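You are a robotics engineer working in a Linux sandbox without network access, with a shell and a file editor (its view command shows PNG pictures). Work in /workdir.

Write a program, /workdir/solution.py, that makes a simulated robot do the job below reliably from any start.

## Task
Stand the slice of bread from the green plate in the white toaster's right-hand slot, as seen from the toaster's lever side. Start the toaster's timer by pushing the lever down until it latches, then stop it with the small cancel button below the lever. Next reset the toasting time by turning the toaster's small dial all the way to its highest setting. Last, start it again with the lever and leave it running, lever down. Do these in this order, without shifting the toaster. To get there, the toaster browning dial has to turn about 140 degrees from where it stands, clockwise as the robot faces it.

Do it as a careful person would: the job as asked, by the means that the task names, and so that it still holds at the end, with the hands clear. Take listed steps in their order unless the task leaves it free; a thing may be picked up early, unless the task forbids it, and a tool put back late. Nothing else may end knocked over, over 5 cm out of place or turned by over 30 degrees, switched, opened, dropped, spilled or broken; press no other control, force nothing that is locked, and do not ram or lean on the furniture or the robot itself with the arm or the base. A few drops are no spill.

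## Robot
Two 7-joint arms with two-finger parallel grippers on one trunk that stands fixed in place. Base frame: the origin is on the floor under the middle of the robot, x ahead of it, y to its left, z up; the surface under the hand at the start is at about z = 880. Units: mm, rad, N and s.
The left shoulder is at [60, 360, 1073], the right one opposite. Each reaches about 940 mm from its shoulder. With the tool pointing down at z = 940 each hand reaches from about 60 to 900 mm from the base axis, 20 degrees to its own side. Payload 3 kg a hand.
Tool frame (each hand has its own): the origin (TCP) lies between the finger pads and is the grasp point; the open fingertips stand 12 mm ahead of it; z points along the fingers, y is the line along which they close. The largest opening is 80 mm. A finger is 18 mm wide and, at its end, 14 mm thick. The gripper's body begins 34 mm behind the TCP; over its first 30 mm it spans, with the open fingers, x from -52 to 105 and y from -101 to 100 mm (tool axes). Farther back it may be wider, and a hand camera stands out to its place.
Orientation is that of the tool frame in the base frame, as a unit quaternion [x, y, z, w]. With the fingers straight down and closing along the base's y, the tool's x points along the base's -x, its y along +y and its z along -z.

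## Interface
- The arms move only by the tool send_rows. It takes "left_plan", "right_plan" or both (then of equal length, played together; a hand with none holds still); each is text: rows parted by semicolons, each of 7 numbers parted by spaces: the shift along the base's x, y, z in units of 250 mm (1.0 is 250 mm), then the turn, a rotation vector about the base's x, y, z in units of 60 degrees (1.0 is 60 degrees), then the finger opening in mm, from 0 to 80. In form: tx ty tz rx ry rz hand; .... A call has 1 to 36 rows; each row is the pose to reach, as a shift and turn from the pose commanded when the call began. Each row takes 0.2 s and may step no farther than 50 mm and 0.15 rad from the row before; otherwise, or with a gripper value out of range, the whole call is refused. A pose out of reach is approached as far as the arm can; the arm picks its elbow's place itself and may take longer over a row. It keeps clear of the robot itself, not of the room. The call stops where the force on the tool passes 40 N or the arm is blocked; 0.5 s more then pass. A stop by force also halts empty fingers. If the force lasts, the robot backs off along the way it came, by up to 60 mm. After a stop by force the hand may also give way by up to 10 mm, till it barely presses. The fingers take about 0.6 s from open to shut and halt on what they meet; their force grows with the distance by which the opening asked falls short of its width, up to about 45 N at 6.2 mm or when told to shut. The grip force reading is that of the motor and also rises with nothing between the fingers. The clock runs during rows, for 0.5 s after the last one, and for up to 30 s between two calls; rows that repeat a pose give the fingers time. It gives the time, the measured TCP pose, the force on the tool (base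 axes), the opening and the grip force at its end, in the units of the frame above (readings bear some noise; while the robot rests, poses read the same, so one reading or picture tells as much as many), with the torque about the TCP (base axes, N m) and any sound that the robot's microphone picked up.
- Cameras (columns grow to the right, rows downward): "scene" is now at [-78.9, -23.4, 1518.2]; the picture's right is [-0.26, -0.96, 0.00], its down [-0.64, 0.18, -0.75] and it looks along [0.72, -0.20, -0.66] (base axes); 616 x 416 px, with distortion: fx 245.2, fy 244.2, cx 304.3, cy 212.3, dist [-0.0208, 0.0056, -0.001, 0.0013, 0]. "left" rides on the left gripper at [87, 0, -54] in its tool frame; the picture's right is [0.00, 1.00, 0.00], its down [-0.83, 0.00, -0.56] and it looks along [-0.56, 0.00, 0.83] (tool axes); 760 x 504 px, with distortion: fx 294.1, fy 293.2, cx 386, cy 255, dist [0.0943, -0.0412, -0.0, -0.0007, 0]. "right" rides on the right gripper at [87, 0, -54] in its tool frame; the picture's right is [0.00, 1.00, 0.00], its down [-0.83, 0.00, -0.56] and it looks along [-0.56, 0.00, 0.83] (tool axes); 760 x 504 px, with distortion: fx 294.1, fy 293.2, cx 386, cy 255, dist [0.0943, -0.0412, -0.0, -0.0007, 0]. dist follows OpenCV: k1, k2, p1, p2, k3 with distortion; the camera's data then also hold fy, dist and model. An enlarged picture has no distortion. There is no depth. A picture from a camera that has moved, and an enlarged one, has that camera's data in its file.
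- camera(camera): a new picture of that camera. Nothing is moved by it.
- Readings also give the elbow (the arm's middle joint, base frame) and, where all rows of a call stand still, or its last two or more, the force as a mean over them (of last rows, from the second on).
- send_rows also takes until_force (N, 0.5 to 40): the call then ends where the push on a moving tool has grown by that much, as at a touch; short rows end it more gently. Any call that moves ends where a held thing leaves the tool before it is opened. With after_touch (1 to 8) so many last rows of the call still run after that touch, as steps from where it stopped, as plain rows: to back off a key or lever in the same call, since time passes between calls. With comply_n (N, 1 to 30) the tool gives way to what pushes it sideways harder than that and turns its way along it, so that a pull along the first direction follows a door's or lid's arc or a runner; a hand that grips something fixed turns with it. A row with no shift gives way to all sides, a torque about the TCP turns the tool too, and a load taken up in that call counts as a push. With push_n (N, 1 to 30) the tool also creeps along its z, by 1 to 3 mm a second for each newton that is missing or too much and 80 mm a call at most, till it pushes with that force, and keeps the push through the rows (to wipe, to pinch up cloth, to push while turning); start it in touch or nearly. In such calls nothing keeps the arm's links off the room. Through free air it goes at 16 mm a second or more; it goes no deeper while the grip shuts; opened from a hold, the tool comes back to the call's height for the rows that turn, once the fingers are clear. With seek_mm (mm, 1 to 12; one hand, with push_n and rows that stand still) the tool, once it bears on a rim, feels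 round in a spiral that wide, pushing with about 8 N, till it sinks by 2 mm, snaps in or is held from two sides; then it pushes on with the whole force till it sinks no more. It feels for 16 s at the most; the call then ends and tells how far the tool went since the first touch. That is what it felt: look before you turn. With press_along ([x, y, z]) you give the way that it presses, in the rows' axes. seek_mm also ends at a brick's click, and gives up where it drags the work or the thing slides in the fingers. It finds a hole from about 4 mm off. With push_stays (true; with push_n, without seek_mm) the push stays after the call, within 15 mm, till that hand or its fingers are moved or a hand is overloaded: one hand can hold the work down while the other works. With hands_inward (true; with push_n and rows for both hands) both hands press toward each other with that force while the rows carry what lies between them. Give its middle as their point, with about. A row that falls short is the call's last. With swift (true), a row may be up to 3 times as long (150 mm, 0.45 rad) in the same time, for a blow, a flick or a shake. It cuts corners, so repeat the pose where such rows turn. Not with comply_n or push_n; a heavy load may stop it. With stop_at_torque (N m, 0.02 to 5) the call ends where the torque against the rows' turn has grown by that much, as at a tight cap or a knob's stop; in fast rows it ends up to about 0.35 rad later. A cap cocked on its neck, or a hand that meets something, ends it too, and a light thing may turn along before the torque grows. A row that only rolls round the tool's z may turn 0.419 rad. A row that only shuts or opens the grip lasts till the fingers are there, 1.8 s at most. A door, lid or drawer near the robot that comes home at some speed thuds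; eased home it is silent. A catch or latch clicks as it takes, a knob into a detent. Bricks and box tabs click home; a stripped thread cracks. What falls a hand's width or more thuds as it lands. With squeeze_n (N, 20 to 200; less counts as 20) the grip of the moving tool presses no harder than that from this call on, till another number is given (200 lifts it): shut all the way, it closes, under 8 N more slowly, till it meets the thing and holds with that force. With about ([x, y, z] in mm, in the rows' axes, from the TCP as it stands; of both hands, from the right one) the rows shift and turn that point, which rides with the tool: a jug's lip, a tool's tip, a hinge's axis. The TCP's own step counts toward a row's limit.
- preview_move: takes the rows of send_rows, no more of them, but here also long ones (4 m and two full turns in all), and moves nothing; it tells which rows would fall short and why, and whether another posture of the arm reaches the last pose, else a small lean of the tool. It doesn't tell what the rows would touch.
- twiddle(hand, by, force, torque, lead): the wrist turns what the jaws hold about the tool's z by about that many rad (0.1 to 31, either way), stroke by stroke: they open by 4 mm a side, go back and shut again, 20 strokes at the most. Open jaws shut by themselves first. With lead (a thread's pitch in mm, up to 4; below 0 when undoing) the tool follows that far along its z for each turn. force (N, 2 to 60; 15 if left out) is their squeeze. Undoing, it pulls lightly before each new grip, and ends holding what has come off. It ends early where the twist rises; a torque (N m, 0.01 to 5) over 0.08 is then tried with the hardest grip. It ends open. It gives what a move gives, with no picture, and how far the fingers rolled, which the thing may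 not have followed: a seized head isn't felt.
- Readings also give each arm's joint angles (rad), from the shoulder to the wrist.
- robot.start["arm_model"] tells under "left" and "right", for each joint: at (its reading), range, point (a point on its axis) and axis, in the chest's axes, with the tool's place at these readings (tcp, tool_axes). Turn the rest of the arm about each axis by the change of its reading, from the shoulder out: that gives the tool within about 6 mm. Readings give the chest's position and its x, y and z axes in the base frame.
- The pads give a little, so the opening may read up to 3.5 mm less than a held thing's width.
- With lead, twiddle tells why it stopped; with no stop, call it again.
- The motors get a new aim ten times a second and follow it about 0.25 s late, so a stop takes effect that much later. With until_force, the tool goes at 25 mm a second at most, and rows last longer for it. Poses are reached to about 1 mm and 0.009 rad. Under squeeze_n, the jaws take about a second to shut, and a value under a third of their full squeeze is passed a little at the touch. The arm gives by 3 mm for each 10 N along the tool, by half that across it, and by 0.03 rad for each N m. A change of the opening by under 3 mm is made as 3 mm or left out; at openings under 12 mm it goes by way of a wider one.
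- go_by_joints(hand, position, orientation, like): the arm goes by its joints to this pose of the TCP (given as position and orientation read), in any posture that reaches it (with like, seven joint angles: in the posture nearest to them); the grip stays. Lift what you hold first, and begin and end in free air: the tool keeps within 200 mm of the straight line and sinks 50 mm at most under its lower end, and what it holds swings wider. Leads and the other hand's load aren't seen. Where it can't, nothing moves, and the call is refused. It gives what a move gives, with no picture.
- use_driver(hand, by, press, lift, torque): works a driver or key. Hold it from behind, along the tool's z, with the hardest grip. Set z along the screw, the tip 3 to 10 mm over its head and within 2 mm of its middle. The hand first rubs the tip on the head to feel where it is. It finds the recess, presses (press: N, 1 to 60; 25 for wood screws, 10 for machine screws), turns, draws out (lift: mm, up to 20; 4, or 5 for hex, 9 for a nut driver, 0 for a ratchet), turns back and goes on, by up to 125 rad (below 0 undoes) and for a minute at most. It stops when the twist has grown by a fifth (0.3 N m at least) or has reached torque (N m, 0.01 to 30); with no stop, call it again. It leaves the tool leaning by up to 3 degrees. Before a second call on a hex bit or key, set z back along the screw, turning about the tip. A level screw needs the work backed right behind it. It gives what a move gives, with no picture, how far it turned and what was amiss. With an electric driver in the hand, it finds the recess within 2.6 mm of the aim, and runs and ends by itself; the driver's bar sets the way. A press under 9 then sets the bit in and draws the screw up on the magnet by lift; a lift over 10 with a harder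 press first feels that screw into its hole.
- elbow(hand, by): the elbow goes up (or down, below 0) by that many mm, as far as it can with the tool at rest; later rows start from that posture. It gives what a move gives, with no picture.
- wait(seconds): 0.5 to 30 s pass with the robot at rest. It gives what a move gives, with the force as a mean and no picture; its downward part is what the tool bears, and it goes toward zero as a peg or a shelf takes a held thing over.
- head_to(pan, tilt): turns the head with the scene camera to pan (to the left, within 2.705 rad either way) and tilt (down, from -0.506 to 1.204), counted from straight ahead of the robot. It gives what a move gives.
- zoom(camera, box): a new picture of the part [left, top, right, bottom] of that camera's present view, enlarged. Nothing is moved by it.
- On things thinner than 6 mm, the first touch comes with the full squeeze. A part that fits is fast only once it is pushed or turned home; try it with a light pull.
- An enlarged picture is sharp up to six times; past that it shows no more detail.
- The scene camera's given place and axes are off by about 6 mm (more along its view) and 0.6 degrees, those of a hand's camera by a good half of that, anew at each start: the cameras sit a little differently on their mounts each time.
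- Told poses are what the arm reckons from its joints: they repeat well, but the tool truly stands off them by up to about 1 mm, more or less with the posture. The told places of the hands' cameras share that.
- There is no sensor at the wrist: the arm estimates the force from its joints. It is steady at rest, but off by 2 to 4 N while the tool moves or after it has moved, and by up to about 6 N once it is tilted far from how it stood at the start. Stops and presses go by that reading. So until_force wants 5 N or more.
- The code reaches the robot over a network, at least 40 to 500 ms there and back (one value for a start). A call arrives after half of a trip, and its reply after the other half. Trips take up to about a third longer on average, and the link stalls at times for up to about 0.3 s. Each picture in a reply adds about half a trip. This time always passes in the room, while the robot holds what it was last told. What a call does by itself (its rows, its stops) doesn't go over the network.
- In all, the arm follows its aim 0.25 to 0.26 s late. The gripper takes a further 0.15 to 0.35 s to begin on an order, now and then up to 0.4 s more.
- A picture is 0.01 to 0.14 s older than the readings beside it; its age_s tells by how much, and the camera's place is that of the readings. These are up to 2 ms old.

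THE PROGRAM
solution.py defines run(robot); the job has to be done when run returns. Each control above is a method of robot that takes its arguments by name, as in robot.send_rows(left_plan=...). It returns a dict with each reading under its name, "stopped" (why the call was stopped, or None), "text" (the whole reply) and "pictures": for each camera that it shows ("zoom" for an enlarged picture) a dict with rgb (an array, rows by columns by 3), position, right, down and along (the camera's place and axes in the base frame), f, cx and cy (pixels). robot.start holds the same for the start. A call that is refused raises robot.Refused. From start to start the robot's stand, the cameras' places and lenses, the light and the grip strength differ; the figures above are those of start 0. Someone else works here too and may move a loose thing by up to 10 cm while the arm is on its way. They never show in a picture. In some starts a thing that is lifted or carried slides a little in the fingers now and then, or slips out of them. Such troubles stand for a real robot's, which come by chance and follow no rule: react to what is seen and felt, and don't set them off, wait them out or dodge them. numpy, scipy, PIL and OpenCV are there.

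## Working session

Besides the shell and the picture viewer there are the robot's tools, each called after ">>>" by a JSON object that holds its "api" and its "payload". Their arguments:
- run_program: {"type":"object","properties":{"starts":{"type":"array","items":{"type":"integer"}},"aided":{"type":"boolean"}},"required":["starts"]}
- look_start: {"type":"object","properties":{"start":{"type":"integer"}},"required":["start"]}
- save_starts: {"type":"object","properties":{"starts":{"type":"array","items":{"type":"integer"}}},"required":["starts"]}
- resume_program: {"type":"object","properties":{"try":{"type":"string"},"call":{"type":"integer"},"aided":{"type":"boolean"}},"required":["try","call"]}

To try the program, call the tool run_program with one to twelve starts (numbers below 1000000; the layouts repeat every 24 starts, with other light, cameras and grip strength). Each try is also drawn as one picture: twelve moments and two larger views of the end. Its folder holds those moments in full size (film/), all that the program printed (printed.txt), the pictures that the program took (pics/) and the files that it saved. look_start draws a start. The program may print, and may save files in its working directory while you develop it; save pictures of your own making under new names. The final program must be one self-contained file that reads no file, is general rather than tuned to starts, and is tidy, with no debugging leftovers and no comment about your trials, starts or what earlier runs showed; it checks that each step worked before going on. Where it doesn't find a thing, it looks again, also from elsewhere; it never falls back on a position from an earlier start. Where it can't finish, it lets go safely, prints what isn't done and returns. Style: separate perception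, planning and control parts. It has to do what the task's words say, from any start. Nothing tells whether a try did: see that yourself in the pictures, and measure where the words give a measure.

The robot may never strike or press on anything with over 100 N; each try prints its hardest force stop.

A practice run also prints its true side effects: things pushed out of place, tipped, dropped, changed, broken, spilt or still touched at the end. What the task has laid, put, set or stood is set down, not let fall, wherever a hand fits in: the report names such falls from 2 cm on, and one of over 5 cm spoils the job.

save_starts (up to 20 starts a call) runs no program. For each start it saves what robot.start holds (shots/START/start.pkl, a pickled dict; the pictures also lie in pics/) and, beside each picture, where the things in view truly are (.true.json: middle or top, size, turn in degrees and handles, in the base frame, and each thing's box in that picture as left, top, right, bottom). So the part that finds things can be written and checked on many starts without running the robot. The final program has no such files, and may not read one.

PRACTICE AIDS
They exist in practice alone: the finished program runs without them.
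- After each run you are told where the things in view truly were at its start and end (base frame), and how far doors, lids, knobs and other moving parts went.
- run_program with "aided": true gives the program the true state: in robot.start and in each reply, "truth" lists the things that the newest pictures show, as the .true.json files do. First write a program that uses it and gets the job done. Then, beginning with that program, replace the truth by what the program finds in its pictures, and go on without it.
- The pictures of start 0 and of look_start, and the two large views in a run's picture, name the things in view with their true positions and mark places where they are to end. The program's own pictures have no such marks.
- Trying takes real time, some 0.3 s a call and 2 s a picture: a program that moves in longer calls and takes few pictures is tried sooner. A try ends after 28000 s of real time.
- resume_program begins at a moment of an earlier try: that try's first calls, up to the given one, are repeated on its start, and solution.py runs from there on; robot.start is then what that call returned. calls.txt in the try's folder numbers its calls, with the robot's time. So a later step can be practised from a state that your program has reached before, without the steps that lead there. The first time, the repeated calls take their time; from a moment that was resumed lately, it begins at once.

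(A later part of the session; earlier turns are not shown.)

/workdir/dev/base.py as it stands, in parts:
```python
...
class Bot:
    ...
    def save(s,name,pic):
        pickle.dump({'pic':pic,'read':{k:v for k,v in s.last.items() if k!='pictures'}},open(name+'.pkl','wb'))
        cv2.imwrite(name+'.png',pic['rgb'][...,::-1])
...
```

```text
truly, parts that move: toaster lever slides from 0 (shut) to 76 (open) mm: -0 at the start, -0 to 75.5 on the way, 75.4 at the end; toaster cancel button slides from 0 (shut) to 2 (open) mm: -0 at the start, -0 to 2 on the way, -0 at the end; toaster browning dial turns from 0 (shut) to 250 (open) degrees: 100 at the start, 100 to 250 on the way, 250 at the end; little oven temperature dial turns from 0 (shut) to 270 (open) degrees: -0 at the start, -0 to -0 on the way, -0 at the end; little oven door turns from 0 (shut) to 88 (open) degrees: -0 at the start, -0 to -0 on the way, -0 at the end; little oven timer dial turns from 0 (shut) to 270 (open) degrees: 0 at the start, 0 to 0 on the way, 0 at the end; yoghurt maker button slides from 0 (shut) to 3 (open) mm: -0 at the start, -0 to -0 on the way, -0 at the end; mincer crank turns from 0 (shut) to 360 (open) degrees: -0 at the start, -0 to -0 on the way, -0 at the end
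Done: the slice is in the right slot and the toaster runs at its highest setting.

start 226: the program ran to its end; ended at 200 s after 105 calls; force stops 0; side effects: none; picture: runs/030_start226/film.png
truly, at the start (base frame, mm): slice of bread middle [516.0, -109.0, 898.0]; toaster lever middle [771.0, 60.0, 1006.0], slid to -0.0 (shut 0.0, open 76.0); toaster cancel button middle [665.0, 90.0, 918.0], slid to -0.0 (shut 0.0, open 2.0); toaster browning dial middle [662.0, 30.0, 918.0], turned to 100.0 degrees (shut 0.0, open 250.0); little oven temperature dial middle [633.0, 269.0, 1072.0], turned to -0.0 degrees (shut 0.0, open 270.0); milk feeding bottle middle [630.0, -300.0, 939.0], turned -90.0 degrees; yoghurt maker cover middle [840.0, -210.0, 994.0], turned -90.0 degrees; yoghurt milk glass middle [675.0, -219.0, 911.0], turned 90.0 degrees; thyme drawer middle [941.0, -264.0, 1332.0], slid to -0.0 (shut 0.0, open 105.0); bay drawer middle [941.0, -164.0, 1332.0], slid to -0.0 (shut 0.0, open 105.0); little oven timer dial middle [633.0, 269.0, 974.0], turned to 0.0 degrees (shut 0.0, open 270.0); yoghurt maker button middle [741.0, -210.0, 896.0], slid to -0.0 (shut 0.0, open 3.0); painted plate middle [515.0, -110.0, 892.0], turned 90.0 degrees; clove drawer middle [941.0, -64.0, 1332.0], slid to -0.0 (shut 0.0, open 105.0); little oven door middle [647.0, 489.0, 1023.0], turned to -0.0 degrees (shut 0.0, open 88.0); lamb cube middle [520.0, -388.0, 902.0], turned 110.0 degrees
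truly, at the end (base frame, mm): slice of bread middle [790.0, 35.0, 979.0]; toaster lever middle [771.0, 60.0, 931.0], slid to 75.4 (shut 0.0, open 76.0); toaster cancel button middle [665.0, 91.0, 918.0], slid to -0.0 (shut 0.0, open 2.0); toaster browning dial middle [661.0, 31.0, 918.0], turned to 250.0 degrees (shut 0.0, open 250.0); milk feeding bottle middle [630.0, -300.0, 939.0], turned -90.0 degrees; little oven timer dial middle [633.0, 269.0, 974.0], turned to 0.0 degrees (shut 0.0, open 270.0); lamb cube middle [520.0, -388.0, 902.0], turned 110.0 degrees; lamb cube middle [520.0, -432.0, 902.0], turned 90.0 degrees; lamb cube middle [480.0, -410.0, 902.0], turned 130.0 degrees; painted plate middle [505.0, -410.0, 892.0], turned 90.0 degrees; yoghurt milk glass middle [675.0, -219.0, 911.0], turned 90.0 degrees; little oven door middle [647.0, 489.0, 1023.0], turned to -0.0 degrees (shut 0.0, open 88.0); fennel drawer middle [941.0, -364.0, 1332.0], slid to -0.0 (shut 0.0, open 105.0); yoghurt maker cover middle [840.0, -210.0, 994.0], turned -90.0 degrees; mastic drawer middle [941.0, -464.0, 1332.0], slid to -0.0 (shut 0.0, open 105.0); painted plate middle [580.0, -630.0, 892.0], turned 90.0 degrees
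truly, parts that move: toaster lever slides from 0 (shut) to 76 (open) mm: -0 at the start, -0 to 75.5 on the way, 75.4 at the end; toaster cancel button slides from 0 (shut) to 2 (open) mm: -0 at the start, -0 to 2 on the way, -0 at the end; toaster browning dial turns from 0 (shut) to 250 (open) degrees: 100 at the start, 100 to 250 on the way, 250 at the end; little oven temperature dial turns from 0 (shut) to 270 (open) degrees: -0 at the start, -0 to -0 on the way, -0 at the end; thyme drawer slides from 0 (shut) to 105 (open) mm: -0 at the start, -0 to -0 on the way, -0 at the end; bay drawer slides from 0 (shut) to 105 (open) mm: -0 at the start, -0 to -0 on the way, -0 at the end; little oven timer dial turns from 0 (shut) to 270 (open) degrees: 0 at the start, 0 to 0 on the way, 0 at the end; yoghurt maker button slides from 0 (shut) to 3 (open) mm: -0 at the start, -0 to -0 on the way, -0 at the end
Done: the slice is in the right slot and the toaster runs at its highest setting.

start 227: the program ran to its end; ended at 184 s after 105 calls; force stops 0; side effects: none; picture: runs/030_start227/film.png
truly, at the start (base frame, mm): slice of bread middle [516.0, -60.0, 898.0]; toaster lever middle [771.0, 110.0, 1006.0], slid to -0.0 (shut 0.0, open 76.0); toaster cancel button middle [665.0, 140.0, 918.0], slid to -0.0 (shut 0.0, open 2.0); toaster browning dial middle [662.0, 80.0, 918.0], turned to 100.0 degrees (shut 0.0, open 250.0); little oven temperature dial middle [633.0, 319.0, 1072.0], turned to -0.0 degrees (shut 0.0, open 270.0); little oven timer dial middle [633.0, 319.0, 974.0], turned to 0.0 degrees (shut 0.0, open 270.0); little oven door middle [647.0, 539.0, 1023.0], turned to -0.0 degrees (shut 0.0, open 88.0); milk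 feeding bottle middle [630.0, -250.0, 939.0], turned -90.0 degrees; yoghurt milk glass middle [675.0, -169.0, 911.0], turned 90.0 degrees; lamb cube middle [520.0, -338.0, 902.0], turned 110.0 degrees; yoghurt maker cover middle [840.0, -160.0, 994.0], turned -90.0 degrees; lamb cube middle [480.0, -360.0, 902.0], turned 130.0 degrees; thyme drawer middle [941.0, -214.0, 1332.0], slid to -0.0 (shut 0.0, open 105.0); painted plate middle [515.0, -60.0, 892.0], turned 90.0 degrees; lamb cube middle [520.0, -382.0, 902.0], turned 90.0 degrees; painted plate middle [505.0, -360.0, 892.0], turned 90.0 degrees
truly, at the end (base frame, mm): toaster lever middle [771.0, 110.0, 931.0], slid to 75.4 (shut 0.0, open 76.0); toaster cancel button middle [665.0, 140.0, 918.0], slid to -0.0 (shut 0.0, open 2.0); toaster browning dial middle [662.0, 80.0, 918.0], turned to 250.0 degrees (shut 0.0, open 250.0); little oven temperature dial middle [633.0, 319.0, 1072.0], turned to -0.0 degrees (shut 0.0, open 270.0); lamb cube middle [520.0, -382.0, 902.0], turned 90.0 degrees; lamb cube middle [520.0, -338.0, 902.0], turned 110.0 degrees; little oven timer dial middle [633.0, 319.0, 974.0], turned to 0.0 degrees (shut 0.0, open 270.0); lamb cube middle [480.0, -360.0, 902.0], turned 130.0 degrees; milk feeding bottle middle [630.0, -250.0, 939.0], turned -90.0 degrees; painted plate middle [505.0, -360.0, 892.0], turned 90.0 degrees; painted plate middle [580.0, -580.0, 892.0], turned 90.0 degrees; mincer crank middle [351.0, -580.0, 938.0], turned to -0.0 degrees (shut 0.0, open 360.0); yoghurt milk glass middle [675.0, -169.0, 911.0], turned 90.0 degrees; mastic drawer middle [941.0, -414.0, 1332.0], slid to -0.0 (shut 0.0, open 105.0); churn crank middle [850.0, -641.0, 1131.0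], turned to -0.0 degrees (shut 0.0, open 360.0); fennel drawer middle [941.0, -314.0, 1332.0], slid to -0.0 (shut 0.0, open 105.0)
truly, parts that move: toaster lever slides from 0 (shut) to 76 (open) mm: -0 at the start, -0 to 75.7 on the way, 75.4 at the end; toaster cancel button slides from 0 (shut) to 2 (open) mm: -0 at the start, -0 to 2 on the way, -0 at the end; toaster browning dial turns from 0 (shut) to 250 (open) degrees: 100 at the start, 100 to 250 on the way, 250 at the end; little oven temperature dial turns from 0 (shut) to 270 (open) degrees: -0 at the start, -0 to -0 on the way, -0 at the end; little oven timer dial turns from 0 (shut) to 270 (open) degrees: 0 at the start, 0 to 0 on the way, 0 at the end; little oven door turns from 0 (shut) to 88 (open) degrees: -0 at the start, -0 to -0 on the way, -0 at the end; thyme drawer slides from 0 (shut) to 105 (open) mm: -0 at the start, -0 to -0 on the way, -0 at the end; mincer crank turns from 0 (shut) to 360 (open) degrees: -0 at the start, -0 to -0 on the way, -0 at the end
Done: the slice is in the right slot and the toaster runs at its highest setting.
```

```bash
cd /workdir && ls runs/030_start216 runs/030_start216/pics | grep -v json | tr '\n' ' '; echo; grep -n -i "camera\|zoom" runs/030_start216/calls.txt | cut -c1-80 | head -40; cmp solution.py <(cat src/*.py) && echo same
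```

```text
runs/030_start216: calls.txt film film.png pics printed.txt solution.py  runs/030_start216/pics: 000_left.png 000_right.png 000_scene.png 004_left.png 010_right.png 017_right.png 020_right.png 026_right.png 028_right.png 032_right.png 042_left.png 044_left.png 045_left.png 046_left.png 050_left.png 055_left.png 057_left.png 064_left.png 079_left.png 085_left.png 087_left.png 088_zoom.png 121_left.png 122_zoom.png 130_left.png 
3:3 6.2 s camera
8:8 15.2 s camera
13:13 27.6 s camera
15:15 30.0 s camera
20:20 39.8 s camera
22:22 41.5 s camera
25:25 45.2 s camera
32:32 60.7 s camera
34:34 64.7 s camera
35:35 64.8 s camera
36:36 64.9 s camera
39:39 69.0 s camera
43:43 73.4 s camera
45:45 74.8 s camera
50:50 84.3 s camera
62:62 105.0 s camera
67:67 112.1 s camera
69:69 113.7 s camera
70:70 113.8 s zoom
97:97 154.4 s camera
98:98 154.6 s zoom
105:105 166.1 s camera
same
```

```bash
cd /workdir && python - <<'E'
import glob
from PIL import Image, ImageDraw
W,H=250,166
for part,starts in enumerate((range(216,222),range(222,228))):
    M=Image.new('RGB',(W*6,H*6))
    for r,s in enumerate(starts):
        L=sorted(glob.glob(f'runs/030_start{s}/pics/*_left.png')); Zs=sorted(glob.glob(f'runs/030_start{s}/pics/*_zoom.png'))
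        pick=[L[-8],L[-5],L[-4],Zs[0],Zs[-1],L[-1]]
        for c,f in enumerate(pick):
            im=Image.open(f).convert('RGB')
            if 'zoom' not in f: im=im.crop((150,40,620,400)) if c else im.crop((130,60,630,440))
            im=im.rotate(180).resize((W,H)); ImageDraw.Draw(im).text((3,3),f'{s} {f.split("/")[-1][:3]}',fill='yellow'); M.paste(im,(c*W,r*H))
    M.save(f'v/final{part}.png')
E
```

```text
(no output)
```

View /workdir/v/final0.png

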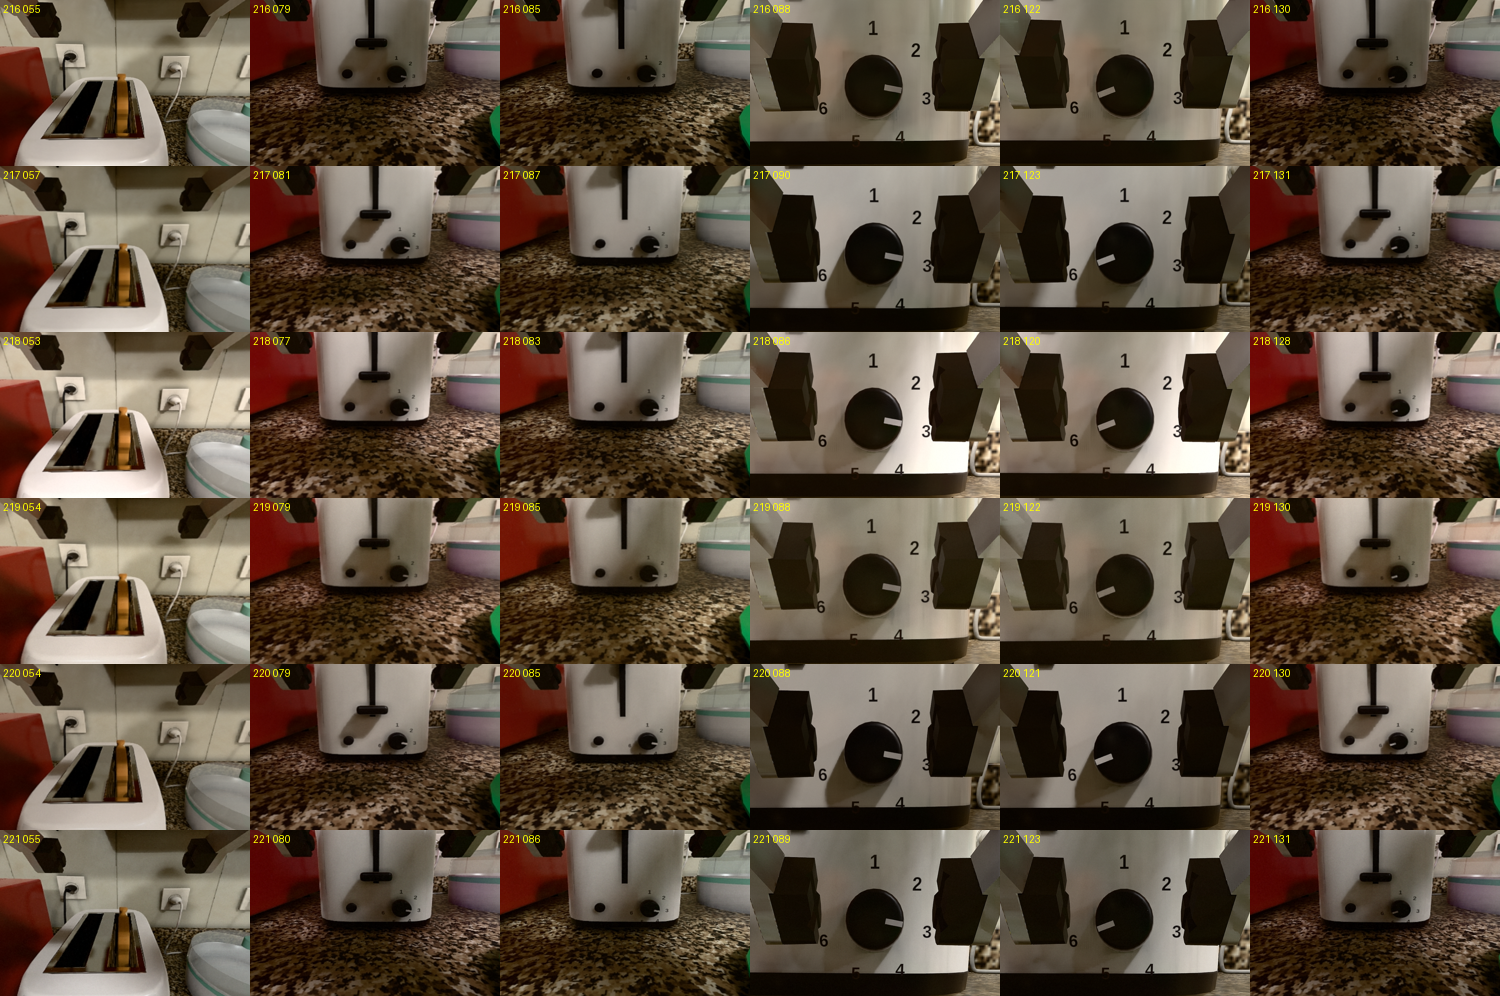

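View /workdir/v/final1.png

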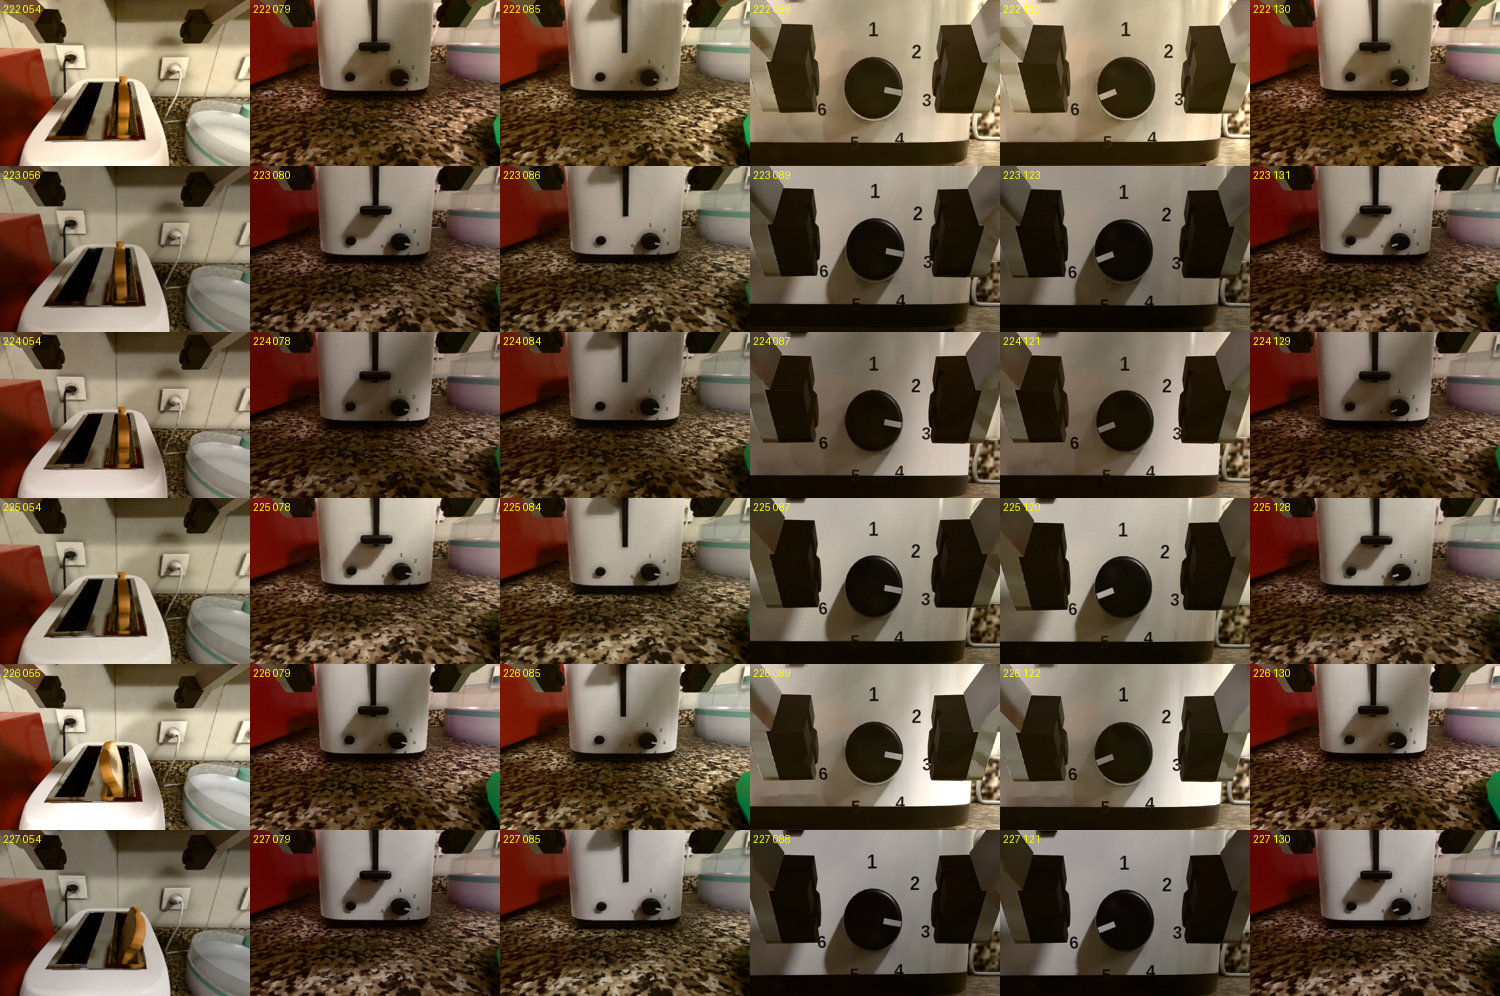

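```bash
cd /workdir && ls runs/030_start216/film && python - <<'E'
from PIL import Image, ImageDraw
M=Image.new('RGB',(4*360,3*300))
for i,s in enumerate(range(216,228)):
    im=Image.open(f'runs/030_start{s}/film.png').convert('RGB')
    import glob
    F=sorted(glob.glob(f'runs/030_start{s}/film/*.png'))
    F=[f for f in F if 'end' not in f.split('/')[-1]] or F
    im=Image.open(F[-1]).convert('RGB'); w,h=im.size
    im=im.crop((int(w*.2),int(h*.1),int(w*.65),int(h*.65))).resize((360,300),Image.LANCZOS)
    ImageDraw.Draw(im).text((3,3),f'{s} {F[-1].split("/")[-1]}',fill='yellow'); M.paste(im,(i%4*360,i//4*300))
M.save('v/final2.png')
E
cmp solution.py runs/030_start227/solution.py && echo "solution.py is the file that was tried"
```

```text
00_0s.png
01_11s.png
02_30s.png
03_44s.png
04_55s.png
05_72s.png
06_84s.png
07_103s.png
08_117s.png
09_131s.png
10_154s.png
11_170s.png
solution.py is the file that was tried
```

View /workdir/v/final2.png

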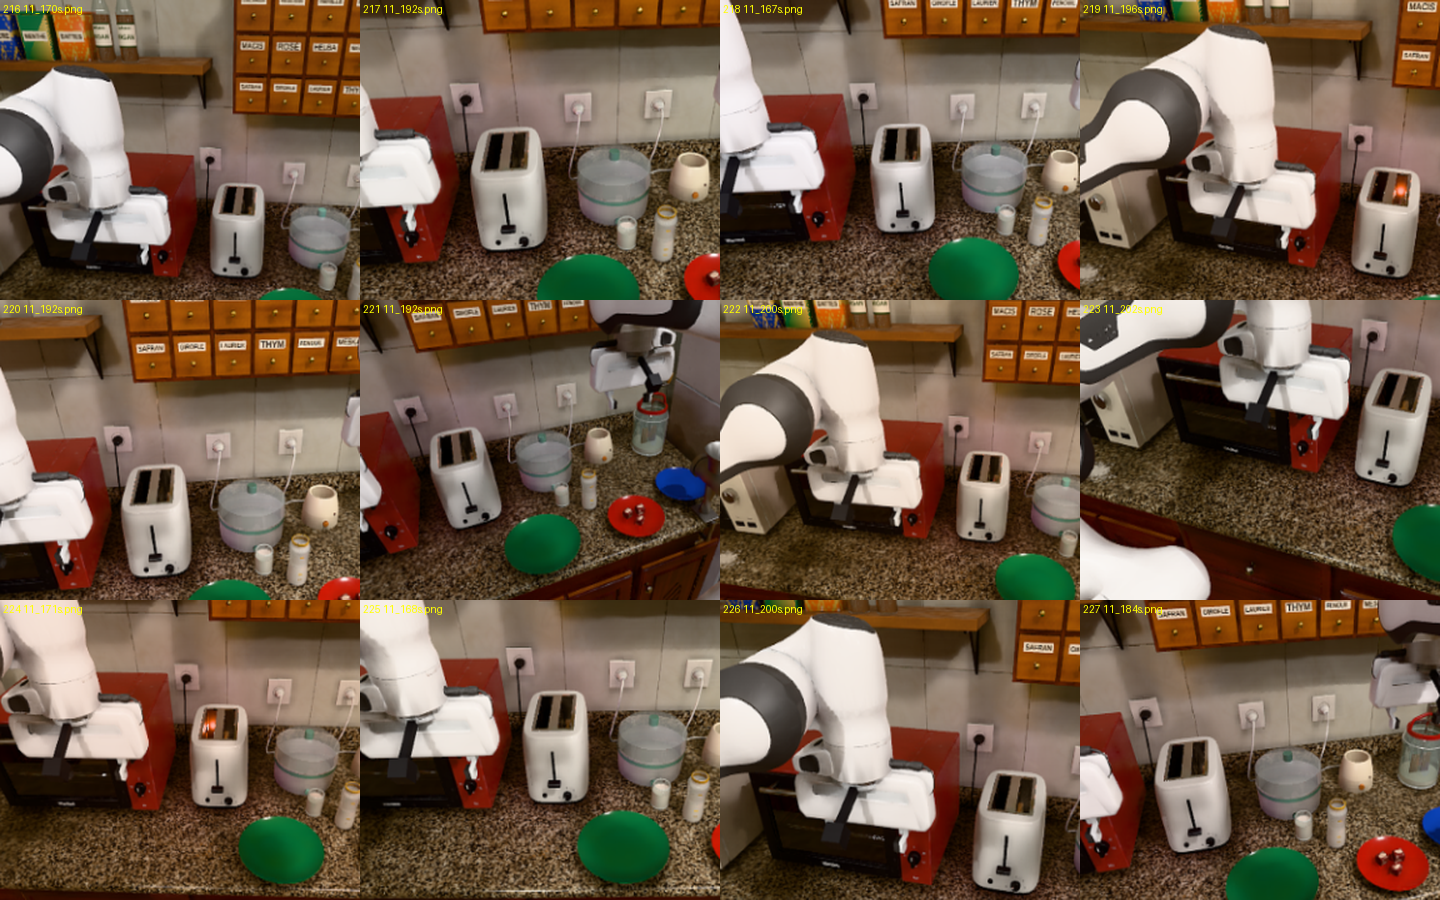

